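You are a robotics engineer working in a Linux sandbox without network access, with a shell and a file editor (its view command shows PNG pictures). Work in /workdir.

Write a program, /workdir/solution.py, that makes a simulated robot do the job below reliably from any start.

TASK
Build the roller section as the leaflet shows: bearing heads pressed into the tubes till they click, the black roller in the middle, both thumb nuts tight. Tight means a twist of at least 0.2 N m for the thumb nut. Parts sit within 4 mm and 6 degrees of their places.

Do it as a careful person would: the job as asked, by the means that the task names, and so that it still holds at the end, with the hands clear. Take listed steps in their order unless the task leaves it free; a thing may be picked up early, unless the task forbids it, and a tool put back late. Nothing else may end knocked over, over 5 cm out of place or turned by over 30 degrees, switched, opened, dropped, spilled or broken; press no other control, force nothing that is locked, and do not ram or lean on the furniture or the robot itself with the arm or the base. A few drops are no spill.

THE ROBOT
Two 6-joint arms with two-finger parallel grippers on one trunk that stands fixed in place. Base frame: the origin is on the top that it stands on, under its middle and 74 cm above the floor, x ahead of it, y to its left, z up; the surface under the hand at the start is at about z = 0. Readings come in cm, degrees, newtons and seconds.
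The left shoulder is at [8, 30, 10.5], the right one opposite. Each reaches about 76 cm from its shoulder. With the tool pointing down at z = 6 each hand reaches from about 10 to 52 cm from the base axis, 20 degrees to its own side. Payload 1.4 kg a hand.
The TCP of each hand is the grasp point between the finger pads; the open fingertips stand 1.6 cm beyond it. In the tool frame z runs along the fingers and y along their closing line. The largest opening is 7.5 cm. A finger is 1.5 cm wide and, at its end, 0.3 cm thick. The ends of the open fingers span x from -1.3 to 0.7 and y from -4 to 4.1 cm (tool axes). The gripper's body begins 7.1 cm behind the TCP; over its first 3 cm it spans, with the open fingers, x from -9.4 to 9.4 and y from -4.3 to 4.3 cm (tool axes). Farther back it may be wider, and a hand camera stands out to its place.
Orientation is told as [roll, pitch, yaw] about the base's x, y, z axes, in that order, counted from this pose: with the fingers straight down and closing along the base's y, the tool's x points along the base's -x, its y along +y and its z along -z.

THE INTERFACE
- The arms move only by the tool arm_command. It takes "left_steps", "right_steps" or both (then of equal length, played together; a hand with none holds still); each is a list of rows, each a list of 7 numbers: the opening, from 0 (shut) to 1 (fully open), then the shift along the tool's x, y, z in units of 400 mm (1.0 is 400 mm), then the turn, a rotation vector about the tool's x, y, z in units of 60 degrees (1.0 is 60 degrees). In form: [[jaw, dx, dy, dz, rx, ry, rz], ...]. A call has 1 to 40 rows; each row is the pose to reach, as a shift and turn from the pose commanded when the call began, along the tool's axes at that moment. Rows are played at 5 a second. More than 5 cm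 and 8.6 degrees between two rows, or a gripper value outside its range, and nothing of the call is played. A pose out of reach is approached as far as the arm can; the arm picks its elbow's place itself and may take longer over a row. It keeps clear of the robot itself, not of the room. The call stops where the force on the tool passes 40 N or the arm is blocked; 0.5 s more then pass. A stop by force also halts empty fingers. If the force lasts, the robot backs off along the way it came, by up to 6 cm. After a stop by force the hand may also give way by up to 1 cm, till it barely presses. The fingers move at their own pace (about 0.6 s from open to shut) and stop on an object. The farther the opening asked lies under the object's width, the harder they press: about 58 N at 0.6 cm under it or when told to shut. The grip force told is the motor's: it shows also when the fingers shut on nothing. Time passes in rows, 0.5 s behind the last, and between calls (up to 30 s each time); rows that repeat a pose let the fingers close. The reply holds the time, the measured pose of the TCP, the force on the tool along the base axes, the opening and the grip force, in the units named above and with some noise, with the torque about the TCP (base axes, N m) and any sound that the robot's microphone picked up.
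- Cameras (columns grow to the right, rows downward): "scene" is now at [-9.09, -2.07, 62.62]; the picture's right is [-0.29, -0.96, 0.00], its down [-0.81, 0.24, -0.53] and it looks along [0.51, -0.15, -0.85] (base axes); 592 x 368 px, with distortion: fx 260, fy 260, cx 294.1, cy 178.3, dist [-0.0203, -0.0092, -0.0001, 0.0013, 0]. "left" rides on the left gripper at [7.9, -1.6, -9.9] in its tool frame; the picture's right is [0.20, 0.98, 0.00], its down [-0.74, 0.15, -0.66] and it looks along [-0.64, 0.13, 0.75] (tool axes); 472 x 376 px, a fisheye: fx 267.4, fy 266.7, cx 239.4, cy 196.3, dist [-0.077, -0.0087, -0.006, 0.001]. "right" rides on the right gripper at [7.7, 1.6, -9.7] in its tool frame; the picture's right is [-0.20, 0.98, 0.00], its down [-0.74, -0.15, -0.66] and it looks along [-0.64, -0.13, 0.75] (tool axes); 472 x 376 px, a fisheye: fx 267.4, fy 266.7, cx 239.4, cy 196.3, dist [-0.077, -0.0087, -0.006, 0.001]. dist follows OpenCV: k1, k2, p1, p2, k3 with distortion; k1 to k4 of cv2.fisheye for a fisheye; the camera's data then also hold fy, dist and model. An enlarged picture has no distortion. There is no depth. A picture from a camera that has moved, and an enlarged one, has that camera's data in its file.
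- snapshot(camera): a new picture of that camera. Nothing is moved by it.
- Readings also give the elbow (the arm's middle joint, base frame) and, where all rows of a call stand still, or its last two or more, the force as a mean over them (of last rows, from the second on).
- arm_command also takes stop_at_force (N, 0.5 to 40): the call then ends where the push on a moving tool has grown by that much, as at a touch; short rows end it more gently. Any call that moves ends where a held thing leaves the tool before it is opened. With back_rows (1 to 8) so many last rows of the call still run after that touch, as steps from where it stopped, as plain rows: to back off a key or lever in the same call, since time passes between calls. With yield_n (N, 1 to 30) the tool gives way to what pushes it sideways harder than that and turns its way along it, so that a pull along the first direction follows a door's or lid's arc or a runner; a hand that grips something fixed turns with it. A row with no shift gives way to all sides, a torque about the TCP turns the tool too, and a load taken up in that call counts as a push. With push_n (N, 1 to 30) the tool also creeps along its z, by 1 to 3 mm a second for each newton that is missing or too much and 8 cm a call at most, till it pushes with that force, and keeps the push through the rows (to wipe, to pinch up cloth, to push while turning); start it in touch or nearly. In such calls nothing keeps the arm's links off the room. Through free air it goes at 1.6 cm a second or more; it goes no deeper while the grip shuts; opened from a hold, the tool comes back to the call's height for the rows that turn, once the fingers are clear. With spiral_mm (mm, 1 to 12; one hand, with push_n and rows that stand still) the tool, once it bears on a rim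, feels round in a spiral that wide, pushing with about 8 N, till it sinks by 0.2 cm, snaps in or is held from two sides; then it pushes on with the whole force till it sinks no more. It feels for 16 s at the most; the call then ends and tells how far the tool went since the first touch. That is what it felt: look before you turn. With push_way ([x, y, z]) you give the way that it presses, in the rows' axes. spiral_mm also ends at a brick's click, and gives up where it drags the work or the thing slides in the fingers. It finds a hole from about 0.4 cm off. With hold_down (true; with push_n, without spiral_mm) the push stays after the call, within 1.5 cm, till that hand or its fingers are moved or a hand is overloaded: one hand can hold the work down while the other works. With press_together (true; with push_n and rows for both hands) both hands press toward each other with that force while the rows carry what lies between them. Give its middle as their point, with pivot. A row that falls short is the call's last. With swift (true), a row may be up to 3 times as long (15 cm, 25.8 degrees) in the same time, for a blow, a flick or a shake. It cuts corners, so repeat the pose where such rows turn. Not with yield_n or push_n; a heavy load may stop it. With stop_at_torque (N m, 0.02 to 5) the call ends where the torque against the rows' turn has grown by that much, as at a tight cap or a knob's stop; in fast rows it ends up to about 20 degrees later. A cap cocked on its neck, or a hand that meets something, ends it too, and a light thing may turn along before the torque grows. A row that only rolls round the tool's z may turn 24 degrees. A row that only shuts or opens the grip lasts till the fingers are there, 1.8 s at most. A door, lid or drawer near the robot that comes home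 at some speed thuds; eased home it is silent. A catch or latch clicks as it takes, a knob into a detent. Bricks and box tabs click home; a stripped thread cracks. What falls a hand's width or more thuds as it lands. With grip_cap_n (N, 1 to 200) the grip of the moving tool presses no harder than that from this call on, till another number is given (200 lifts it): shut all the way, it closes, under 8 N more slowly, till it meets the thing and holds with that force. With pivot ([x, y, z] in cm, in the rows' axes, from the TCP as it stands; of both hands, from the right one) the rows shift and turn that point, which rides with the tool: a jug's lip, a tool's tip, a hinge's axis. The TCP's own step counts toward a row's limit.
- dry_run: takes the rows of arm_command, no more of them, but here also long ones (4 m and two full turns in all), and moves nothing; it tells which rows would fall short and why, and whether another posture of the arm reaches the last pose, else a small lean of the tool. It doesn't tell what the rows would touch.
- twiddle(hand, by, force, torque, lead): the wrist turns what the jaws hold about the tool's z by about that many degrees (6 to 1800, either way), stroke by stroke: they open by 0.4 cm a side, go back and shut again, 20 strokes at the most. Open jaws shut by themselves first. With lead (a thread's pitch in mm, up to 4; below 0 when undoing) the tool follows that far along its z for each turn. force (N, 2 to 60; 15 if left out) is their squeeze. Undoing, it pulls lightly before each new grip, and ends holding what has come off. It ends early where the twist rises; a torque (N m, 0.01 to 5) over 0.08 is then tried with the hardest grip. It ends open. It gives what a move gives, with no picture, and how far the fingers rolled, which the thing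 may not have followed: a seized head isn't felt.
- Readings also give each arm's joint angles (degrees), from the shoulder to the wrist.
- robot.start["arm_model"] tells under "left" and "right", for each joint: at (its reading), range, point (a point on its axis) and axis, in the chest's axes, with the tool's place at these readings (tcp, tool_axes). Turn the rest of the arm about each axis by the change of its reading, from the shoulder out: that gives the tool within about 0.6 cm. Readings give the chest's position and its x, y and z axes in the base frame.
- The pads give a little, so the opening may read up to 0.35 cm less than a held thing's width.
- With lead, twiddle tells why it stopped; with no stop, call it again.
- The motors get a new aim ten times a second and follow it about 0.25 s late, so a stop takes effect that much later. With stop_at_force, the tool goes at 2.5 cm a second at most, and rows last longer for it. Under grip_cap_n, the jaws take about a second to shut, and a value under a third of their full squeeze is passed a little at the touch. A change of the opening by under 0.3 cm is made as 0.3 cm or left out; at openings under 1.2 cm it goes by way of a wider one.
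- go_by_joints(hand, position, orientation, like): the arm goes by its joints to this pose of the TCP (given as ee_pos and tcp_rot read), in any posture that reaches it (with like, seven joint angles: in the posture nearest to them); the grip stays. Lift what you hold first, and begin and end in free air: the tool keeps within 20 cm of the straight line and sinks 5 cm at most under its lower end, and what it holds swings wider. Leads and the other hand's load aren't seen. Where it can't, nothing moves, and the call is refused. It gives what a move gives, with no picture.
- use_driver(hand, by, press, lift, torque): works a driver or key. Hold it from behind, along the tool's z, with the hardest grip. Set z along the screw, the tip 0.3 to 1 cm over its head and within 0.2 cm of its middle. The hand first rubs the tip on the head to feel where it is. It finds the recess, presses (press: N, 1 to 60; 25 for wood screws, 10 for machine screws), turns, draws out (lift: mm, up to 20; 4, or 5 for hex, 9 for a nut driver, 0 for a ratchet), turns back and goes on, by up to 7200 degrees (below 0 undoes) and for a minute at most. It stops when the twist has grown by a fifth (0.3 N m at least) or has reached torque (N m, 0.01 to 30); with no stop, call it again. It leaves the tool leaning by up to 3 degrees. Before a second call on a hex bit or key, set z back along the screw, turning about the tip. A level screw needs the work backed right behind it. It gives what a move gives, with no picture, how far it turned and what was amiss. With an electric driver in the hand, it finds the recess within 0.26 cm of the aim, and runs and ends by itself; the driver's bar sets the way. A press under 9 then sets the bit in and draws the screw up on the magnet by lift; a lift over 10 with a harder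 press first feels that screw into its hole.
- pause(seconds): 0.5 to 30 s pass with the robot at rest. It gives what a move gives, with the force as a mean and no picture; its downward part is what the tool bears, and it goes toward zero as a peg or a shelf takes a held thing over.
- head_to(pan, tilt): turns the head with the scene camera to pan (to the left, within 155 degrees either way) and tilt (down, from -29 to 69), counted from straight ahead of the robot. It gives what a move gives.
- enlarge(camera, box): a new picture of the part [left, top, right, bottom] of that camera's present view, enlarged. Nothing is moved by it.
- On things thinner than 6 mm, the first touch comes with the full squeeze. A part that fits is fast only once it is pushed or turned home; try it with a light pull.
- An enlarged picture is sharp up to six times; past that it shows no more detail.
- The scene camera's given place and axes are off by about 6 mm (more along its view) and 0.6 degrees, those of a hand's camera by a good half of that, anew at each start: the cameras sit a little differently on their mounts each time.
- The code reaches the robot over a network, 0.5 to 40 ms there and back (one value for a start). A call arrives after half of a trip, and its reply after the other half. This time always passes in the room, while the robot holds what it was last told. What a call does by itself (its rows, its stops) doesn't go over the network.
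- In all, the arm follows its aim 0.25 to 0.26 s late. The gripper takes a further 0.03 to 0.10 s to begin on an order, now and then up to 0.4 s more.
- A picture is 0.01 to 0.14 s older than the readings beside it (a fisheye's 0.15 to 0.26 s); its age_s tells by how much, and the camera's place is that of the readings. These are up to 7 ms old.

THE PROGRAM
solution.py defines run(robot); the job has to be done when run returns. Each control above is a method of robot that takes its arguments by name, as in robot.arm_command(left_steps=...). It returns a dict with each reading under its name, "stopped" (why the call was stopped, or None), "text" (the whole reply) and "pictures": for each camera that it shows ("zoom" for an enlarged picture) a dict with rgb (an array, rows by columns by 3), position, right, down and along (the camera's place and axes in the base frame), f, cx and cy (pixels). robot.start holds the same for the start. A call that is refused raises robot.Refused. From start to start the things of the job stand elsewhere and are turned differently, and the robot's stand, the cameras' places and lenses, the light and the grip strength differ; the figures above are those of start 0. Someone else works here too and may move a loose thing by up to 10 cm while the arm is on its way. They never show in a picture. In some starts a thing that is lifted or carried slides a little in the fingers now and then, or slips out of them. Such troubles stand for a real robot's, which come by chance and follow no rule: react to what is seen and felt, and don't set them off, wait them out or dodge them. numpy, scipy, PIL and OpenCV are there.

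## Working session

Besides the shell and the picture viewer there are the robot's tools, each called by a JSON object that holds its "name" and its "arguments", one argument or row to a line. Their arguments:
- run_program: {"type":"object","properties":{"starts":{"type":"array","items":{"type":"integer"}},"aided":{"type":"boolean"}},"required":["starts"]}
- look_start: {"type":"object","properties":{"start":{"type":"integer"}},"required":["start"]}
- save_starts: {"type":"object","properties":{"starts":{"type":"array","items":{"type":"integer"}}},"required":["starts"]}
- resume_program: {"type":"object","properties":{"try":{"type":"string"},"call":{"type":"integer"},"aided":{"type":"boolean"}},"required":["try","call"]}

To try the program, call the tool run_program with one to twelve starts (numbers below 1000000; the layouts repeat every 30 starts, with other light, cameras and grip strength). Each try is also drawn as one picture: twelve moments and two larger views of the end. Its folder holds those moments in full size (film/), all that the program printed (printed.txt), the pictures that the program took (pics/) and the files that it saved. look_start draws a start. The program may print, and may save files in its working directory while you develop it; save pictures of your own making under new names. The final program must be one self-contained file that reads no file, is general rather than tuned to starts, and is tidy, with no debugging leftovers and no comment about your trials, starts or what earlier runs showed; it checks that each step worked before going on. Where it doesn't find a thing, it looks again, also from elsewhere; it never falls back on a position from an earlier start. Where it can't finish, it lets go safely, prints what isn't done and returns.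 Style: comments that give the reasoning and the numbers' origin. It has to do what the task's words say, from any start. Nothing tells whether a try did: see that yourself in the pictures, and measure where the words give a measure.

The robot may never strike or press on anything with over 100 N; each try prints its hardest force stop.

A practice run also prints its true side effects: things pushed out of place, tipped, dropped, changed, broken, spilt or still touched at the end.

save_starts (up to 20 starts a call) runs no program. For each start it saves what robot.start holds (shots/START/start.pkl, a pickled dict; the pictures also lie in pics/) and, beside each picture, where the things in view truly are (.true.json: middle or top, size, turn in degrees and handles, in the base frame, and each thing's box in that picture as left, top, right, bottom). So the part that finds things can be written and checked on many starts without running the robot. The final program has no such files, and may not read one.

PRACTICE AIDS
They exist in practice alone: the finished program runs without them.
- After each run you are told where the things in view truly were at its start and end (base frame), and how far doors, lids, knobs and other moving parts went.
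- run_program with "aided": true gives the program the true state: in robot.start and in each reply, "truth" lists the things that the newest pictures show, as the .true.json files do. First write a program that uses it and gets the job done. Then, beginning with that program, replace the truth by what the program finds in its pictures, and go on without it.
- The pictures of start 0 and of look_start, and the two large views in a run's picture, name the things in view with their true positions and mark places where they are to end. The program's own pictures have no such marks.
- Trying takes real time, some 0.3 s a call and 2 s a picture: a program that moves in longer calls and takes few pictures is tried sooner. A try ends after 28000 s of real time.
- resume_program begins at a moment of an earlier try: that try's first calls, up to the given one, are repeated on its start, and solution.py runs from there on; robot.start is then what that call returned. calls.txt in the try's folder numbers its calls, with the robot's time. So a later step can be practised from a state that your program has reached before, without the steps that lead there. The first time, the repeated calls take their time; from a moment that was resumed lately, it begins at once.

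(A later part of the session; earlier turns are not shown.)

```bash
cd /workdir; cat src/p3*.py src/p4*.py
```

```text
# ---------------------------------------------------------------- pictures

def camera_pose(picture):
    T = pose(picture['position'])
    T[:3, :3] = Rotation.from_matrix(np.array([picture[k] for k in ('right', 'down', 'along')]).T).as_matrix()
    return T


class Lens:
    """Maps points in a camera's frame to pixels."""

    def __init__(self, picture):
        self.focal = np.array([picture['f'], picture.get('fy', picture['f'])])
        self.centre = np.array([picture['cx'], picture['cy']])
        self.dist = picture.get('dist')
        self.fisheye = picture.get('model') == 'fisheye'
        self.size = np.array(picture['rgb'].shape[1::-1])

    def pixels(self, points):
        flat = points[..., :2] / np.maximum(points[..., 2:], .1)
        radius = norm(flat)[..., None] + 1e-9
        if self.fisheye:
            off = np.arctan(radius)
            flat = flat * off * np.polyval([*self.dist[::-1], 1], off * off) / radius
        elif self.dist is not None:
            flat = flat * np.polyval([self.dist[1], self.dist[0], 1], np.minimum(radius, 2) ** 2)
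        return flat * self.focal + self.centre

    def covers(self, pixels, rim=4):
        inside = ((pixels > rim) & (pixels < self.size - 1 - rim)).all(-1)
        # The fisheye's picture ends in a circle of about 255 px.
        return inside & (norm(pixels - self.centre) < 245) if self.fisheye else inside


class View:
    """A picture with the true pose of its camera, prepared for matching edges and colours."""
    BINS = 8

    def __init__(self, picture, T, balls=np.zeros((0, 4))):
        self.lens, self.T, self.balls, self.rgb = Lens(picture), T, balls, picture['rgb']
        red, green, blue = cv2.split(cv2.GaussianBlur(self.rgb.astype(np.float32), (0, 0), 1.2) + 8)
        grey = (red + green + blue) / 3
        # Ratios, so that neither the light's strength nor a shadow matters much.
        self.colours = {'blue': (blue > 1.45 * red) & (blue > 1.12 * green),
                        'yellow': (red > 1.6 * blue) & (green > 1.4 * blue) & (green > .62 * red),
                        'dark': (grey < .7 * np.median(grey)) & (np.abs(red - blue) < .3 * grey)}
        self.colours['top'] = green > 1.07 * np.maximum(red, blue)
        self.colours['plain'] = ~(self.colours['top'] | self.colours['blue'] | (red > 1.6 * blue))
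        self.colours['pale'] = self.colours['plain'] & ~self.colours['dark']
        # Colour counts extra: grey metal and the green top can be equally bright.
        planes = cv2.GaussianBlur(self.rgb.astype(np.float32), (0, 0), .8)
        planes += .6 * (planes - planes.mean(2, keepdims=True))
        self.dx, self.dy = (cv2.Sobel(planes, cv2.CV_32F, i, 1 - i) / 8 for i in (1, 0))
        xx, yy, xy = (np.einsum('ijk,ijk->ij', a, b) for a, b in ((self.dx,) * 2, (self.dy,) * 2, (self.dx, self.dy)))
        strength = np.sqrt((xx + yy + np.hypot(xx - yy, 2 * xy)) / 2)
        self.faint = 2.2 * max(np.percentile(strength, 35), .6)
        facing = np.arctan2(2 * xy, xx - yy) / 2
        edges = cv2.Canny(*((20 * strength * f(facing)).astype(np.int16) for f in (np.cos, np.sin)),
                          20 * self.faint, 32 * self.faint, L2gradient=True) > 0
        bins = facing * self.BINS / np.pi
        self.to_edge = np.stack([cv2.distanceTransform(
            np.uint8(~edges | (np.abs((bins - k + self.BINS / 2) % self.BINS - self.BINS / 2) > .9)), cv2.DIST_L2, 3)
            for k in range(self.BINS)])

    def project(self, T, points):
        return self.lens.pixels(carry(inverse(self.T) @ T, points))

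    def scale(self, T):
        """Pixels per cm at T."""
        return self.lens.focal[0] / norm(T[:3, 3] - self.T[:3, 3])

    def shows(self, T, points, others, near=False):
        """Which points are in the picture and hidden neither by the arms nor by other things."""
        eye, world = self.T[:3, 3], carry(T, points)
        keep = self.lens.covers(self.project(T, points))
        reach, centres = norm(world - eye), self.balls[:, :3] - eye
        along = unit(world - eye) @ centres.T
        keep &= ~((norm(centres) ** 2 - along ** 2 < (1.4 * self.balls[:, 3]) ** 2)
                  & (along > 2 * self.balls[:, 3]) & (along < reach[:, None])).any(1)
        for other in others:
            local = carry(inverse(other.T), np.vstack([eye, world]))
            keep &= ~other.shape.hides(local[0], local[1:], shrink=-.1 if near else .1)
        return keep

    def edges(self, shape, T, others=(), hidden=False):
        """The edge points of a shape at T that should show, and their normals in the picture."""
        points, ways = shape.outline((inverse(T) @ self.T)[:3, 3])
        keep = slice(None) if hidden else self.shows(T, points, others)
        along = unit(self.project(T, points[keep] + .01 * ways[keep]) - self.project(T, points[keep]))
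        return points[keep], along[:, ::-1] * (1, -1)

    def patches(self, shape, T, others=(), hidden=False):
        """The points on the coloured faces of a shape at T that should show, and their colours."""
        eye = (inverse(T) @ self.T)[:3, 3]
        pick = np.flatnonzero(shape.tints.astype(bool))
        pick = pick[::1 + len(pick) // 200]
        pick = pick[~shape.hides(eye, shape.skin[pick] + .05 * unit(eye - shape.skin[pick]), shrink=0)]
        if not hidden:
            pick = pick[self.shows(T, shape.skin[pick], others)]
        return shape.skin[pick], shape.tints[pick]

    def sample(self, maps, pixels, *first):
        u, v = (np.clip(np.rint(pixels[..., i]).astype(int), 0, self.lens.size[i] - 1) for i in (0, 1))
        return maps[(*first, v, u)]

    def bins(self, normals):
        return np.rint(np.arctan2(normals[:, 1], normals[:, 0]) * self.BINS / np.pi).astype(int) % self.BINS

    def colour_share(self, T, points, tints):
        pixels = self.project(T, points)
        return sum(self.sample(self.colours[tint], pixels[..., tints == tint, :]).sum(-1)
                   for tint in set(tints)) / max(len(tints), 1)

    def offsets(self, pixels, normals, reach):
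        """How far along its normal each point lies from the nearest edge of its direction; 99 with none in reach."""
        steps = np.arange(-np.ceil(reach) - 1, np.ceil(reach) + 2)
        where = (pixels[:, None] + steps[:, None] * normals[:, None]).astype(np.float32)
        dx, dy = (cv2.remap(d, where, None, cv2.INTER_CUBIC) for d in (self.dx, self.dy))
        nx, ny = normals.T[:, :, None, None]
        across, along = norm(dx * nx + dy * ny), norm(dy * nx - dx * ny)
        before, here, after = across[:, :-2], across[:, 1:-1], across[:, 2:]
        peak = (here >= before) & (here > after) & (here > self.faint) & (along[:, 1:-1] < .6 * here)
        peak &= here > .25 * across.max(1, keepdims=True)
        found = np.where(peak, steps[1:-1] + .5 * (after - before) / np.maximum(2 * here - before - after, 1e-6), 99)
        return found[np.arange(len(found)), np.abs(found).argmin(1)]


class Sight:
    """A shape's pose as fitted to a picture, with its covariance and the share of edges and colours that agree."""

    def __init__(self, T, cov, edges=0., colour=0., count=0):
        self.T, self.cov, self.edges, self.colour, self.count = T, cov, edges, colour, count
        self.score = edges + .5 * min(colour, .8)


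def sensitivity(view, T, points, normals):
    """Pixels that each edge point moves along its normal for a step of the pose."""
    moved = view.project(nudged(T, np.vstack([np.zeros(6), 1e-4 * np.eye(6)])), points)
    return np.einsum('kni,ni->nk', moved[1:] - moved[0], normals) / 1e-4


def anneal(view, shape, guess, cov, others):
    """Search the poses that cov allows for the one whose edges and colours match best, from coarse to fine."""
    root = np.linalg.cholesky(cov)
    blur = max(view.scale(guess) * shape.size / 40, 1.5)
    crowd, best = None, guess
    while True:
        points, normals = view.edges(shape, best, others)
        if len(points) < 8:
            return best
        pick = RANDOM.permutation(len(points))[:90]
        points, normals = points[pick], normals[pick]
        patch, tints = (a[::3] for a in view.patches(shape, best, others))
        # Steps are drawn so that each moves the edges by about the present blur.
        effect = sensitivity(view, best, points, normals) @ root / blur
        stiffness = np.eye(6) + effect.T @ effect / len(points)
        if crowd is None:
            crowd = RANDOM.normal(size=(int(np.clip(60 * np.sqrt(np.linalg.det(stiffness)), 200, 12000)), 6))
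            crowd[0] = 0
        else:
            steps = RANDOM.normal(size=(400, 6)) @ np.linalg.cholesky(np.linalg.inv(stiffness)).T
            crowd = np.vstack([crowd, crowd[RANDOM.integers(len(crowd), size=400)] + .6 * steps])
        poses = nudged(guess, crowd @ root.T)
        near = view.sample(view.to_edge, view.project(poses, points), view.bins(normals))
        merit = (1 / (1 + (near / blur) ** 2)).mean(1) + .4 * view.colour_share(poses, patch, tints)
        order = np.argsort(.002 * norm(crowd) ** 2 - merit)
        crowd, best = crowd[order[:25]], poses[order[0]]
        if blur < 1.2:
            return best
        blur *= .78


def fit(view, shape, guess, cov, others=(), search=True):
    """The most likely pose of a shape in a view, given a guess with its covariance."""
    T = anneal(view, shape, guess, cov, others) if search else guess
    prior = np.linalg.inv(cov)
    # Edges are found to about 0.4 px, and the shapes are true to about 0.015 cm.
    noise = np.hypot(.4, .015 * view.scale(T))
    for width in noise * np.array([4, 3, 2.5, 2, 2, 2]):
        points, normals = view.edges(shape, T, others)
        if len(points) < 8:
            return Sight(guess, cov)
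        miss = view.offsets(view.project(T, points), normals, 2 * width)
        effect = sensitivity(view, T, points, normals)
        # Neighbouring points err together, so all of them count as 30 at the most.
        weight = np.maximum(1 - (miss / (2 * width)) ** 2, 0) ** 2 * min(1, 30 / len(points)) / noise ** 2
        known = prior + effect.T @ (weight[:, None] * effect)
        T = nudged(T, np.linalg.solve(known, effect.T @ (weight * miss) - prior @ gap(T, guess)))
    return Sight(T, np.linalg.inv(known), np.mean(1 / (1 + (miss / (2 * noise)) ** 4)),
                 view.colour_share(T, *view.patches(shape, T, others)), len(points))


TOP_COLOUR = np.array([98, 124, 100])


def stitched(tiles, focal=1000):
    """One picture from enlarged tiles that share a camera pose."""
    lenses = [Lens(tile) for tile in tiles]
    corners = np.array([(np.array([(0, 0), lens.size - 1]) - lens.centre) / lens.focal for lens in lenses]) * focal
    centre = -np.floor(corners.min((0, 1)))
    size = np.ceil(corners.max((0, 1)) + centre).astype(int)
    rgb, filled = np.zeros((size[1], size[0], 3), np.float32), np.zeros(size[::-1], bool)
    for tile, lens in zip(tiles, lenses):
        grow = focal / lens.focal
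        warp = np.c_[np.diag(grow), centre - grow * lens.centre], tuple(size), None
        layer = cv2.warpAffine(np.float32(tile['rgb']), *warp, cv2.INTER_CUBIC, cv2.BORDER_REPLICATE)
        inside = cv2.warpAffine(np.ones(lens.size[::-1], np.uint8), *warp, cv2.INTER_NEAREST) > 0
        if (inside & filled).any():     # each tile has its own exposure
            layer *= np.median((rgb[inside & filled] + 1) / (layer[inside & filled] + 1))
        rgb[~filled] = layer[~filled]
        filled |= inside
    rgb *= TOP_COLOUR / np.median(rgb, (0, 1))      # the top fills most of it: this undoes the light's cast
    return {'rgb': np.uint8(np.clip(rgb, 0, 255)), 'f': focal, 'cx': centre[0], 'cy': centre[1]}


# ---------------------------------------------------------------- an arm's geometry

JOINTS = [0, 1, 3, 4, 5, 6]     # the third of the seven readings is no joint
STRETCHED = np.array([0, 0, 90, 0, 90, 0]) * DEG    # readings with the upper arm upright and all else level
AXES = np.array([Z, Y, Y, Y, Z, X])
LEVEL_TOOL = spin(Y, 90 * DEG)
OPEN = 7.5


def finger_balls():
    """Balls (x, y, z, radius) that fill one finger, y counted from its pad; a wedge that widens toward -x."""
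    balls = []
    for z in (1.44, .9, .3, -.3, -1., -1.7, -2.6, -3.6, -4.7, -5.8, -6.8):
        radius = np.interp(z, (-6.8, -1.6, 1.4), (1.35, .33, .16))
        back = np.interp(z, (-6.8, -3.8, -1.6, 0, 1.4), (-9.4, -4.6, -2.3, -1.2, -.65))
        count = int(np.ceil((.7 - back) / max(2 * radius, .55)))
        balls += [(x, radius, z, radius) for x in np.linspace(back + radius, .7 - radius, count)]
    return np.array(balls)


FINGER = finger_balls()
PALM = np.array([(x, y, -8.4, 1.4) for x in np.linspace(-8.2, -.4, 4) for y in np.linspace(-3.1, 3.1, 4)]
                + [(-4.4, 0, -12, 3.3), (-4.4, 0, -15.5, 3.6), (-8, 0, -11.5, 2.)])


class Chain:
    """Closed-form kinematics of an arm: a waist, three parallel hinges, a side swing and a roll."""

    def __init__(self, start, hand):
        model = start['arm_model'][hand]
        points = np.vstack([np.array(model['point'])[JOINTS], model['tcp']]) + start['chest position']
        axes = unit(np.array(model['axis'])[JOINTS])
        for i, change in enumerate(STRETCHED - np.array(model['at'])[JOINTS] * DEG):
            turn = spin(axes[i], change)
            points[i + 1:] = carry(turn, points[i + 1:] - points[i]) + points[i]
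            axes[i + 1:] = carry(turn, axes[i + 1:])
        # The arms mirror each other, so some joints count the other way.
        self.signs = np.sign(np.sum(axes * AXES, 1))
        self.limits = np.sort((np.array(model['range'])[JOINTS] * DEG - STRETCHED[:, None]) * self.signs[:, None])
        self.foot = pose(points[0] * (X + Y))
        wrist = np.array([points[4, 0], points[0, 1], points[3, 2]])
        self.links = np.diff([self.foot[:3, 3], *points[1:4], wrist, points[6]], axis=0) * (X + Z)
        tool = self.tool_reading(start, hand)
        self.mount = inverse(tool) @ camera_pose(start['pictures'][hand])
        eye = self.mount[:3, 3]
        self.stalk = np.array([(*(eye - 1.2 * self.mount[:3, 2]), 1.7)]
                              + [(*p, .9) for p in between(eye - 2 * Z, (-2, 0, -13), 2.)])

    @staticmethod
    def tool_reading(reply, hand):
        T = pose(reply[hand + '_ee_pos'])
        T[:3, :3] = Rotation.from_euler('xyz', reply[hand + '_tcp_rot'], degrees=True).as_matrix() * (-1, 1, -1)
        return T

    def frames(self, q):
        """The frames behind the six joints, and the tool's."""
        T, out = self.foot, []
        for i, (link, axis) in enumerate(zip([0 * Z, *self.links[:4], 0 * Z], AXES)):
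            T = T @ pose(link, np.multiply.outer(q[..., i], axis))
            out.append(T)
        return out + [T @ pose(self.links[4]) @ LEVEL_TOOL]

    def forward(self, q):
        return self.frames(q)[-1]

    def backward(self, T):
        """Joint angles for tool poses, elbow up; NaN out of reach. Limits are not looked at."""
        T = inverse(self.foot) @ T
        R = T[..., :3, :3] @ LEVEL_TOOL[:3, :3].T
        wrist = T[..., :3, 3] - R @ self.links[4]
        waist = np.arctan2(wrist[..., 1], wrist[..., 0])
        M = spin(Z, -waist)[..., :3, :3] @ R
        pitch = np.arctan2(-M[..., 2, 0], M[..., 0, 0])
        # In the arm's plane, as complex numbers x - iz, a turn about y is a multiplication.
        shoulder, upper, fore, last = self.links[:4] @ (1, 0, -1j)
        goal = norm(wrist[..., :2]) - 1j * wrist[..., 2] - last * np.exp(1j * pitch) - shoulder
        cosine = (abs(goal) ** 2 - abs(upper) ** 2 - abs(fore) ** 2) / (2 * abs(upper * fore))
        elbow = np.where(abs(cosine) < .995, np.arccos(np.clip(cosine, -1, 1)), np.nan) - np.angle(fore / upper)
        lean = np.angle(goal * np.conj(upper + fore * np.exp(1j * elbow)))
        return np.stack([waist, lean, elbow, pitch - lean - elbow, np.arcsin(np.clip(M[..., 1, 0], -1, 1)),
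                         np.arctan2(-M[..., 1, 2], M[..., 1, 1])], -1)

    def slack(self, q):
        """The angle left to the nearest joint limit; negative beyond one."""
        return np.nan_to_num(np.minimum(q - self.limits[:, 0], self.limits[:, 1] - q).min(-1), nan=-9)

    def torques(self, q, point, force, twist=0 * Z):
        """Joint torques (N m) that make the hand exert a twist (N m), and a force at a point of the tool frame."""
        frames = self.frames(q)
        at = carry(frames[6], np.array([point], float))[..., 0, :]
        return np.stack([np.sum(T[..., :3, :3] @ axis * (np.cross((at - T[..., :3, 3]) / 100, force) + twist), -1)
                         for T, axis in zip(frames, AXES)], -1)

    def hand_balls(self, width):
        finger = FINGER + (0, width / 2, 0, 0)
        return np.vstack([finger, finger * (1, -1, 1, 1), PALM, self.stalk])

    def balls(self, q, width):
        """Balls (x, y, z, radius) that fill the fingers, the palm and the links, in that order."""
        frames = self.frames(q)
        parts = [(frames[6], self.hand_balls(width)),
                 (frames[3], np.array([(0, 0, 0, 4.3), (4, 0, 1, 4), (7.4, 0, 4, 3.8), (7.4, 0, 7, 3.8)])),
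                 (frames[2], np.array([(0, 0, 0, 5)] + [(x, 0, 5.5, 4.2) for x in range(3, 23, 4)])),
                 (frames[1], np.array([(0, 0, z, 4.8) for z in range(20, -4, -4)]))]
        return np.concatenate([np.concatenate([carry(T, b[:, :3]), np.broadcast_to(b[:, 3:], q.shape[:-1] + (len(b), 1))], -1)
                               for T, b in parts], -2)
```

```bash
cd /workdir; cat src/p5_find.py src/p5b_kinds.py src/p6_arm.py
```

```text
# ---------------------------------------------------------------- finding things in the survey

class Thing:
    def __init__(self, shape, T):
        self.shape, self.T = shape, T
        self.fitted = False     # whether it has been put into its place in the frame

    @property
    def kind(self):
        return KINDS.get(self.shape)

    @property
    def name(self):
        return self.kind.name if self.kind else 'frame'

    def distance(self, points):
        return self.shape.distance(carry(inverse(self.T), points))

    def bounds(self):
        middle, half = self.middle(), np.abs(self.T[:3, :3]) @ (self.shape.high - self.shape.low) / 2
        return middle - half, middle + half

    def skin(self):
        return carry(self.T, self.shape.skin)

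    def sunk(self, other):
        """Whether it lies deeper in another thing than an error of sight explains."""
        return other.distance(self.skin()).min() < -.7

    def middle(self):
        return carry(self.T, self.shape.middle[None])[0]


GRID_STEP = .25
GRID = np.stack(np.meshgrid(np.arange(-10, 70, GRID_STEP), np.arange(-85, 70, GRID_STEP), indexing='ij'), -1)
TOP_AREA = np.array([(2, -68), (57, 52)])      # the part of the top that is searched


def attitudes(tilts, step, turn=360, rolls=(0,)):
    """Orientations in which a thing may lie: its z axis tilted and turned about the vertical, in degrees."""
    return [spin(Z, yaw * DEG) @ spin(Y, tilt * DEG) @ spin(Z, roll * DEG) for tilt in tilts for roll in rolls
            for yaw in (np.arange(0, turn, step) if tilt % 180 else [0])]


def resting(shape, attitude, place, floor):
    """The pose with the shape's middle over a place and its lowest point on a floor."""
    points = carry(attitude, np.vstack([shape.points, shape.skin]))
    middle = carry(attitude, shape.middle[None])[0]
    return shifted(attitude, np.r_[place[:2] - middle[:2], floor - points[:, 2].min()])


def match_map(view, shape, ways, floor, known):
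    """For each orientation and each place of the grid, how well the shape's edges and colours match there.

    The picture is first laid onto the level plane through the shape's middle. In that plane the shape looks
    the same all over a block of 14 cm, so one template serves a whole block.
    """
    eye, level = view.T[:3, 3], floor + Thing(shape, resting(shape, ways[0], 0 * Z, 0)).middle()[2]
    pixels = view.project(pose(level * Z), np.dstack([GRID, 0 * GRID[..., 0]]))
    blur = view.scale(pose((35, 0, 0))) * (.13 + .008 * shape.size)
    maps = np.float32(1 / (1 + (view.sample(view.to_edge, pixels, slice(None)) / blur) ** 2))
    colour = view.sample(view.colours[next(filter(None, shape.tints))], pixels) & view.lens.covers(pixels)
    spots = np.argwhere(colour)
    colour[tuple(spots.T)] = view.shows(pose(level * Z), np.c_[GRID[colour], np.zeros(len(spots))], known, near=True)
    side = int(14 / GRID_STEP)
    windows = np.lib.stride_tricks.sliding_window_view(np.concatenate([maps, colour[None]], dtype=np.float32), (side, side), (1, 2))
    scores = np.zeros((len(ways),) + colour.shape, np.float16)
    first, last = ((TOP_AREA - GRID[0, 0]) / GRID_STEP).astype(int)
    for i in range(first[0], last[0], side):
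        for j in range(first[1], last[1], side):
            if colour[i - 4:i + side + 4, j - 4:j + side + 4].sum() < 30:
                continue
            place = GRID[i + side // 2, j + side // 2]
            for k, way in enumerate(ways):
                T = resting(shape, way, place, floor)
                points, normals = view.edges(shape, T, hidden=True)
                patch = view.patches(shape, T, hidden=True)[0]
                for points, layers, weight in ((points, view.bins(normals), 1), (patch, [view.BINS] * len(patch), .5)):
                    pick = np.linspace(0, len(points) - 1, min(len(points), int(64 * weight))).astype(int)
                    rays = carry(T, points[pick]) - eye
                    cells = ((eye + rays * (level - eye[2]) / rays[:, 2:])[:, :2] - place) / GRID_STEP + (i, j)
                    cells = np.clip(np.rint(cells).astype(int), 0, np.array(windows.shape[1:3]) - 1)
                    found = windows[np.array(layers, int)[pick], cells[:, 0], cells[:, 1]]
                    scores[k, i:i + side, j:j + side] += weight * found.sum(0) / max(len(pick), 1)
    return scores


def find(view, shape, ways, count, known, cov, floor=BOARD_TOP / 2):
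    """Up to `count` things of a shape in the view, best first, leaving out what is known already."""
    scores = match_map(view, shape, ways, floor, known)
    best = np.float32(scores.max(0))
    peaks = np.argwhere((best >= cv2.dilate(best, np.ones((7, 7)))) & (best > .5))
    things = []
    for i, j in peaks[np.argsort(-best[tuple(peaks.T)])][:2 * count + 5]:
        near, tried = scores[:, i - 2:i + 3, j - 2:j + 3].max((1, 2)), []
        for k in np.argsort(-near):
            if len(tried) < 4 and near[k] > near.max() - .2 and all(norm(gap(ways[k], way)) > 10 * DEG for way in tried):
                tried.append(ways[k])
                sight = fit(view, shape, resting(shape, ways[k], GRID[i, j], floor), cov, known)
                thing = Thing(shape, sight.T)
                shown = sight.count / len(view.edges(shape, sight.T, hidden=True)[0])
                thing.score, thing.cov = sight.score * shown ** .2, sight.cov
                if not any(thing.sunk(other) for other in known if other.shape is not BOARD):
                    things.append(thing)
    found = []
    for thing in sorted(things, key=lambda thing: -thing.score):
        # What fills the same part of the picture as a better match is the same thing.
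        if view.shows(np.eye(4), 2 * thing.skin() - view.T[:3, 3], found).mean() > .5:
            found.append(thing)
    return found[:count]


def level(view, flats):
    """Correct the camera's pose, given to 0.6 cm and 0.6 degrees, so that some flat things stand on the top."""
    def residuals(step):
        out = [step / np.repeat([.6, .6 * DEG], 3)]
        for thing in flats:
            T = nudged(view.T, step) @ inverse(view.T) @ thing.T
            root = np.linalg.cholesky((thing.cov + spread(.05, .2))[2:5, 2:5])
            out.append(np.linalg.solve(root, [T[2, 3], -T[1, 2], T[0, 2]]))
        return np.concatenate(out)

    camera = nudged(view.T, least_squares(residuals, np.zeros(6), loss='soft_l1').x)
    for thing in flats:
        T = camera @ inverse(view.T) @ thing.T
        place = camera[:3, 3] + (T[:3, 3] - camera[:3, 3]) * camera[2, 3] / (camera[2, 3] - T[2, 3])
        thing.T = pose(place, np.arctan2(T[1, 0], T[0, 0]) * Z)
    view.T = camera


def set_down(thing, eye, supports):
    """A picture tells a distance poorly: move the thing along the line of sight, up to 1.5 cm, till it rests."""
    ray = unit(thing.middle() - eye)
    points = carry(thing.T, np.vstack([thing.shape.points, thing.shape.skin]))
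    shifts = np.arange(-1.5, 1.5, .05)
    moved = points + np.multiply.outer(shifts, ray)[:, None]
    free = np.min([moved[..., 2]] + [support.distance(moved) for support in supports], (0, 2)) > 0
    touches = shifts[:-1][free[:-1] & ~free[1:]]
    if len(touches):
        thing.T = shifted(thing.T, min(touches, key=abs) * ray)


# ---------------------------------------------------------------- the loose parts and how to hold them

class Grasps:
    """Tool poses in a thing's frame, with the thing's width there and how poor a hold each gives."""

    def __init__(self, poses, widths, costs):
        self.poses, self.widths, self.costs = np.array(poses), np.array(widths), np.array(costs)

    def only(self, keep):
        return Grasps(self.poses[keep], self.widths[keep], self.costs[keep])


def grasps_on(shape, seats, tilts):
    """Grasps across the z axis at seats (z, width, roll, cost), where no other step of the shape is in the way.

    Tilt 0 comes from +z; a positive tilt lowers the camera's side. Depth draws the seat toward the fingertips.
    """
    rows = []
    for z, width, roll, cost in seats:
        finger = FINGER + (0, width / 2 + .03, 0, 0)
        balls = np.vstack([finger, finger * (1, -1, 1, 1), PALM + (0, 0, 0, .5)])
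        for tilt in tilts:
            poses = spin(Z, roll * DEG) @ pose(z * Z, (180 - tilt) * DEG * Y) @ pose(np.outer((0, -.35, -.7, -1), Z))
            free = (shape.distance(carry(poses @ pose(.25 * Z), balls[:, :3])) > balls[:, 3]).all(1)
            rows += [(poses[i], width, cost + .25 * i) for i in np.flatnonzero(free)[:1 if width > 4.8 else 3]]
    return Grasps(*zip(*rows))


class Kind:
    """A sort of loose part: its weight, the ways it may lie, its turns onto itself about z, and its grasps."""

    def __init__(self, name, shape, weight, ways, seats, tilts, turn_step=15):
        self.name, self.weight, self.ways = name, weight, ways
        self.turns = spin(Z, np.arange(0, 360, turn_step) * DEG)
        self.grasps = grasps_on(shape, seats, tilts)
        self.doubt = spread((.7, .7, .6), 3 if shape.size > 10 else 11)     # of a match in the survey


ALL_ROUND = np.arange(-170, 181, 10)
ACROSS = ALL_ROUND[np.abs(np.abs(ALL_ROUND) - 90) <= 40]
FLIPS = spin(X, np.array([0, np.pi]))
HEAD_WEIGHT = .3
KINDS = {
    HEAD: Kind('bearing head', HEAD, HEAD_WEIGHT, attitudes((0, 35, 77, 132, 180), 30),
               [(1.75, 2 * AXLE_RADIUS, 0, 0), (FLANGE / 2, 5, 0, 1), (-.8, 4.48, 0, 1)], ALL_ROUND),
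    NUT: Kind('thumb nut', NUT, .1, attitudes(range(0, 181, 30), 30), [(1.25, 2 * NUT_RADIUS, 0, 0)], ALL_ROUND),
    GUIDE: Kind('side guide', GUIDE, 1., attitudes((90,), 3, 180, (0, 90)),
                [(z, width, roll, (z / 5) ** 2) for z in (-6, -3.75, -2, 0, 2, 3.75, 6)
                 for width, roll in ((1.8, 0), (2.4, 90))], ACROSS, 180)}
for name, shapes, weight in (('steel tube', STEEL, 2.9), ('black tube', BLACK, 1.5)):
    for heads, shape in enumerate(shapes):
        KINDS[shape] = Kind(name, shape, weight + heads * HEAD_WEIGHT, attitudes((90, 0), 5, 360 if heads == 1 else 180),
                            [(z, 2 * TUBE_RADIUS, 0, (z / 3.5) ** 2) for z in np.arange(-4.5, 5, 1.5)], ACROSS)


# ---------------------------------------------------------------- driving an arm

# Each joint acts as a spring toward its aim; the force readings give the stiffness (N m per radian).
STIFFNESS = np.array([80, 80, 80, 10, 10, 10])
# How far a joint comes to rest behind its aim, unloaded and per N m that it bears, and how much that scatters.
FRICTION, LOAD_FRICTION = np.array([[.35, .1, .45, .45, .55, .6], [0, .27, .12, .5, .7, 0]]) * DEG
SCATTER = .13 * DEG
# How far a link trails its motor, and how far it sags per N m.
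PLAY, SAG = np.array([[.17, .03, .01, .04, .06, .06], [0, .08, 0, .45, .55, 0]]) * DEG
HAND_WEIGHT, HAND_MIDDLE = 10, (-4.4, 0, -10)
# What is unknown about an arm, as standard deviations: the joints' zeros, the foot's place and tilt, and the
# camera's place and turn on its mount.
ARM_DOUBT = np.r_[np.array([.7, .7, .6, 3.5, 2, 3.5]) * DEG, 1.4, .6, .5, np.array([.3, 1.1, .01]) * DEG,
                  .35, .35, .7, np.full(3, .3 * DEG)]
JOINT_SETS = (np.arange(64)[:, None] >> np.arange(6)) % 2


class Cloud:
    """Balls as an obstacle."""

    def __init__(self, balls):
        self.balls = balls

    def bounds(self):
        return (self.balls[:, :3] - self.balls[:, 3:]).min(0), (self.balls[:, :3] + self.balls[:, 3:]).max(0)

    def distance(self, points):
        return (cdist(points, self.balls[:, :3]) - self.balls[:, 3]).min(1)


class Arm:
    """One arm, driven by its true joint angles: its errors, friction and load are allowed for here."""

    def __init__(self, cell, hand):
        self.cell, self.hand = cell, hand
        self.side = 1 if hand == 'left' else -1
        self.read = Chain(cell.reply, hand)
        self.lens = Lens(cell.reply['pictures'][hand])
        self.set_errors(0 * ARM_DOUBT)
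        self.motors = self.aim = self.read.backward(Chain.tool_reading(cell.reply, hand))
        self.aim_sure = False
        self.way = np.zeros(6)          # the side of its play on which each motor stands, -1 to 1
        self.trim = np.zeros(6)         # the part of the load that is not accounted for, as an angle
        self.opening = OPEN
        self.busy = False               # holding something for the other hand to work on
        self.held, self.held_width, self.grip = None, 0, np.eye(4)

    def set_errors(self, errors):
        self.errors, self.true = errors, copy.copy(self.read)
        self.true.foot = nudged(self.read.foot, errors[6:12])
        self.true.mount = self.read.mount @ pose(errors[12:15], errors[15:])
        self.true.limits = self.read.limits + errors[:6, None]

    def sense(self):
        motors = self.read.backward(Chain.tool_reading(self.cell.reply, self.hand))
        self.motors, self.way = motors, np.clip(self.way + (motors - self.motors) / PLAY, -1, 1)
        if self.held:
            self.held.T = self.tool() @ self.grip

    def load(self, q):
        """Joint torques that bear what the hand holds."""
        if self.held is None:
            return 0 * q
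        return self.true.torques(q, carry(self.grip, self.held.shape.middle[None])[0], self.held.kind.weight * Z)

    def burden(self, q):
        """Joint torques that bear the hand with its load; the robot itself allows for the hand alone."""
        return self.true.torques(q, HAND_MIDDLE, HAND_WEIGHT * Z) + self.load(q)

    def bend(self, q, way):
        """True joint angles less read ones."""
        return self.errors[:6] - way * PLAY - SAG * self.burden(q)

    def q(self):
        return self.motors + self.bend(self.motors + self.errors[:6], self.way)

    def tool(self):
        return self.true.forward(self.q())

    def camera(self):
        return self.tool() @ self.true.mount

    def width(self):
        return self.cell.reply[self.hand + '_grip_width']

    def balls(self):
        return self.true.balls(self.q(), self.width())

    def friction(self, q):
        return FRICTION + LOAD_FRICTION * np.abs(self.burden(q))

    def aims(self, path, torques=0):
        """The aims under which the arm follows a finely sampled path, and the joints' ways along it."""
        ways = [self.way]
        for step in np.diff(path, axis=0):
            ways.append(np.clip(ways[-1] + step / (.06 * DEG), -1, 1))
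        ways = np.array(ways)
        pull = ways * self.friction(path) + self.trim + (self.load(path) + torques) / STIFFNESS
        return path - self.bend(path, ways) + pull, ways

    def within_limits(self, aims):
        return np.clip(aims, *(self.read.limits + (.3 * DEG, -.3 * DEG)).T)

    def command(self, aims, **options):
        """Play one row for each aim; returns why the arm stopped early, if it did."""
        aims = self.within_limits(aims)
        for part in np.split(aims, range(40, len(aims), 40)):
            steps = inverse(self.read.forward(self.aim)) @ self.read.forward(part)
            rows = np.c_[np.full(len(part), self.opening / OPEN), steps[:, :3, 3] / 40, rotvec(steps[:, :3, :3]) / (60 * DEG)]
            reply = self.cell.call('arm_command', **{self.hand + '_steps': rows.tolist()}, **options)
            self.aim = part[-1]
            stop = reply['stopped'] or ('fell short' if 'as far as the arm can' in reply['text'] else None)
            if stop or options:
                self.recover_aim()
            if stop:
                return stop
        return None

    def recover_aim(self):
        """After a call that went its own way: the force read is the joints' pull toward their aims."""
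        reply = self.cell.call('pause', seconds=.6)
        force = reply.get(self.hand + '_mean force', reply[self.hand + '_contact_force'])
        pull = self.read.torques(self.motors, 0 * Z, np.array(force), np.array(reply[self.hand + '_moment']))
        self.aim, self.aim_sure = self.motors - pull / STIFFNESS, False

    def renew_aim(self):
        """Make the aim exactly known again, by the one call that takes an absolute pose. Only in free air."""
        aim = self.within_limits(self.aim)
        T = self.read.forward(aim)
        like = np.insert((aim * self.read.signs + STRETCHED) / DEG, 2, 0)
        turn = Rotation.from_matrix(T[:3, :3] * (-1, 1, -1)).as_euler('xyz', degrees=True)
        try:
            self.cell.call('go_by_joints', hand=self.hand, position=T[:3, 3].tolist(), orientation=turn.tolist(),
                           like=like.tolist())
            self.aim, self.aim_sure = aim, True
        except self.cell.robot.Refused:
            pass        # the estimate serves till the next chance

    def drive(self, aims, pace=1., rest=0):
        """Go through aims, easing in and out; pace 1 is 4.5 cm or 8 degrees a row."""
        aims = refined(np.vstack([self.aim, aims]))
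        steps = gap(*(self.read.forward(part) for part in (aims[1:], aims[:-1])))
        effort = np.r_[0, np.cumsum(np.maximum(norm(steps[:, :3]) / 4.5, norm(steps[:, 3:]) / (8 * DEG)) + 1e-9)]
        count = int(np.ceil(effort[-1] / pace + 1.3))
        speeds = np.minimum(np.minimum(np.arange(1, count + 1) * .5, np.arange(count, 0, -1) * .37), 1)
        marks = np.r_[np.cumsum(speeds) / speeds.sum(), np.ones(rest)] * effort[-1]
        stop = self.command(np.stack([np.interp(marks, effort, column) for column in aims.T], 1))
        if stop:
            raise Setback(f'the {self.hand} arm stopped: {stop}')

    def follow(self, path, pace=1., torques=0, rest=1):
        """Go through true joint angles."""
        aims, ways = self.aims(refined(path), torques)
        self.drive(aims, pace, rest)
        self.way = np.where(np.abs(path - path[-1]).max(0) > 2 * DEG, ways[-1], self.way)
        self.sense()

    def line(self, goal, start=None):
        """True joint angles along the straight line to a tool pose."""
        start = self.tool() if start is None else start
        step = gap(goal, start)
        count = int(max(norm(step[:3]) / .5, norm(step[3:]) / (2 * DEG))) + 2
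        return self.true.backward(nudged(start, np.outer(np.linspace(0, 1, count), step)))

    def slide(self, goal, pace=.3):
        path = self.line(goal)
        if self.true.slack(path).min() < -DEG:
            raise Setback(f'the {self.hand} arm does not reach')
        self.follow(path, pace)

    def settle(self, goal, points=np.zeros((1, 3)), within=.07, tries=6, upright=.4):
        """Bring some points of the tool frame to where the goal has them; returns the miss in cm.

        Each joint that moves adds its scatter, so as few as serve are moved. The others' aims are put in the
        middle of their friction, where they stay still. Height counts by the factor `upright`.
        """
        def miss(q):
            T = self.true.forward(q)
            apart = (carry(goal, points) - carry(T, points)) * (1, 1, upright) / np.sqrt(len(points))
            return np.r_[apart.ravel(), 3.5 * gap(goal, T)[3:]]

        urge = np.zeros(6)
        for attempt in range(tries + 1):
            q, before = self.q(), self.motors
            error = miss(q)
            note('   settle', norm(error), gap(goal, self.tool())[:3])
            if norm(error) < within or attempt == tries or not norm(error) < 4:
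                return norm(error)
            effects = -slopes(miss, q) * JOINT_SETS[1:, None]
            steps = np.linalg.solve(np.swapaxes(effects, 1, 2) @ effects + np.eye(6), (error @ effects)[..., None])
            left = ((error - (effects @ steps)[..., 0]) ** 2).sum(1) + .6 * SCATTER ** 2 * (effects ** 2).sum((1, 2))
            step = steps[left.argmin(), :, 0]
            way = np.sign(step)
            urge = np.where(urge * way > 0, urge, 0)
            step += np.abs(way) * (way - self.way) * PLAY
            pull = way * self.friction(q) + self.load(q) / STIFFNESS
            aim = before + step + pull + self.trim + urge - way * SCATTER
            stop = self.command(np.array([aim, aim]))
            if stop:
                raise Setback(f'the {self.hand} arm stopped: {stop}')
            moved = way * (self.motors - before) > .08 * DEG
            self.trim += moved * .4 * (aim - self.motors - pull - self.trim)
            urge = np.where(moved, urge / 2, urge + way * .17 * DEG)

    def jaws(self, opening):
        self.opening = float(np.clip(opening, 0, OPEN))
        self.command(np.array([self.aim] * 2))

    def relax(self):
        """Stop pushing, so that the hand stays where it is when its fingers open."""
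        self.trim = 0 * self.trim
        self.drive(self.motors[None], .5)

    def push(self, force, point, tool=None, rows=3, **options):
        """Aim so that a point of the tool frame exerts a force, with the tool at a pose or where it is."""
        path = self.line(self.tool() if tool is None else tool)
        aims = self.aims(refined(path), self.true.torques(path[-1], point, force))[0]
        return self.command(self.aim + np.outer(np.minimum(np.arange(1, rows + 2) / rows, 1), aims[-1] - self.aim), **options)

    def room(self, q, obstacles, width=None, held=None, grip=None, far=3., top=True):
        """For each posture, the least distance from the arm and what it carries to the obstacles and the top."""
        if not len(q):
            return np.zeros(0)
        balls = self.true.balls(q, self.width() if width is None else width)[:, :-3]    # the shoulder stays put
        foot = self.true.foot[:3, 3]
        hand = balls[:, :len(self.true.hand_balls(0))]
        balls[:, 2 * len(FINGER):, 3] += .4         # all but the fingers is known less well
        if held is not None:
            skin = carry(self.true.forward(q) @ grip, held.skin[::1 + len(held.skin) // 150])
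            load = np.dstack([skin, np.full(skin.shape[:2], .1)])
            balls, hand = np.hstack([balls, load]), np.hstack([hand, load])
        room = np.full(len(q), float(far))
        if top:
            own = carry(self.true.frames(q)[1], np.outer((-6, 0, 6, 12, 18), Z))      # its own foot and upper arm
            own[:, 0] = foot + 3 * Z
            to_own = norm(hand[:, ::3, None, :3] - own[:, None]) - hand[:, ::3, None, 3] - 5.5
            room = np.min([room, (balls[..., 2] - balls[..., 3]).min(1), to_own.min((1, 2))], 0)
        for obstacle in obstacles:
            low, high = obstacle.bounds()
            reach = balls[..., 3:] + far
            rows, columns = np.nonzero(((balls[..., :3] > low - reach) & (balls[..., :3] < high + reach)).all(-1))
            if len(rows):
                np.minimum.at(room, rows, obstacle.distance(balls[rows, columns, :3]) - balls[rows, columns, 3])
        return room

    def route(self, goal, margin=2.):
        """A path to a posture that keeps a margin, or near its ends as much as they leave.

        Random postures are joined into a road map; only the legs of the shortest way are tested.
        """
        obstacles = self.cell.obstacles(self)
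        load = (self.held.shape, self.grip) if self.held else (None, None)

        def room(q):
            return self.room(q, obstacles, None, *load, far=margin + .1)

        nodes = ends = np.array([self.q(), goal])
        tools, allowed = self.true.forward(ends), room(ends) - .25

        def clear(q):
            away = norm(self.true.forward(q)[:, None, :3, 3] - tools[:, :3, 3])
            return room(q) > np.minimum((allowed + .07 * margin * np.maximum(away - 1, 0)).min(1), margin)

        def passable(a, b):
            fine = refined(nodes[[a, b]], 1.5 * DEG)
            return all(clear(part).all() for part in (fine[3::6], fine) if len(part))

        tested = {}
        for scatter in (.1, .2, .3, .45, .6, .8, 1.1):
            # Detours lift the hand more often than not: the shoulder and elbow turn back.
            noise = RANDOM.normal(size=(40, 6)) * (.4, .4, .4, .7, .6, .6) + (0, -.4, -.3, 0, 0, 0)
            vias = ends[0] + RANDOM.beta(.3, .3, (40, 1)) * (ends[1] - ends[0]) + scatter * noise
            lifted = self.true.backward(shifted(tools, 30 * scatter * Z))
            vias = np.clip(np.vstack([vias, lifted[np.isfinite(lifted).all(1)]]), *(self.true.limits + (5 * DEG, -5 * DEG)).T)
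            nodes = np.vstack([nodes, vias[clear(vias)]])
            costs = cdist(nodes, nodes) + .05
            for leg, free in tested.items():
                costs[leg] = costs[leg[::-1]] = costs[leg] if free else np.inf
            for _ in range(40):
                before, stops = dijkstra(costs, indices=1, return_predecessors=True)[1], [0]
                while before[stops[-1]] >= 0:
                    stops.append(before[stops[-1]])
                if stops[-1] != 1:
                    break
                for leg in zip(stops, stops[1:]):
                    if leg not in tested:
                        tested[leg] = passable(*leg)
                    if not tested[leg]:
                        costs[leg] = costs[leg[::-1]] = np.inf
                        break
                else:
                    return nodes[stops]
        if margin < 1:
            raise Setback(f'no free way for the {self.hand} arm')
        return self.route(goal, .6 * margin)

    def travel(self, goal, margin=2.):
        if not self.aim_sure:
            self.renew_aim()
        self.trim = 0 * self.trim
        self.follow(self.route(goal, margin), .7 if self.held else 1.)

    def park(self):
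        """Swing out sideways, clear of the scene camera's view of the top."""
        goal = np.array([105 * self.side, 15, -5, 62, 0, 0]) * DEG
        if norm(self.q() - goal) > 10 * DEG:
            self.travel(goal, 3.)


def refined(path, step=.5 * DEG):
    """A path through joint angles with further points, so that no joint moves more than a step between two."""
    legs = [np.linspace(a, b, int(np.abs(b - a).max() / step) + 2)[1:] for a, b in zip(path, path[1:])]
    return np.vstack([path[:1], *legs])
```

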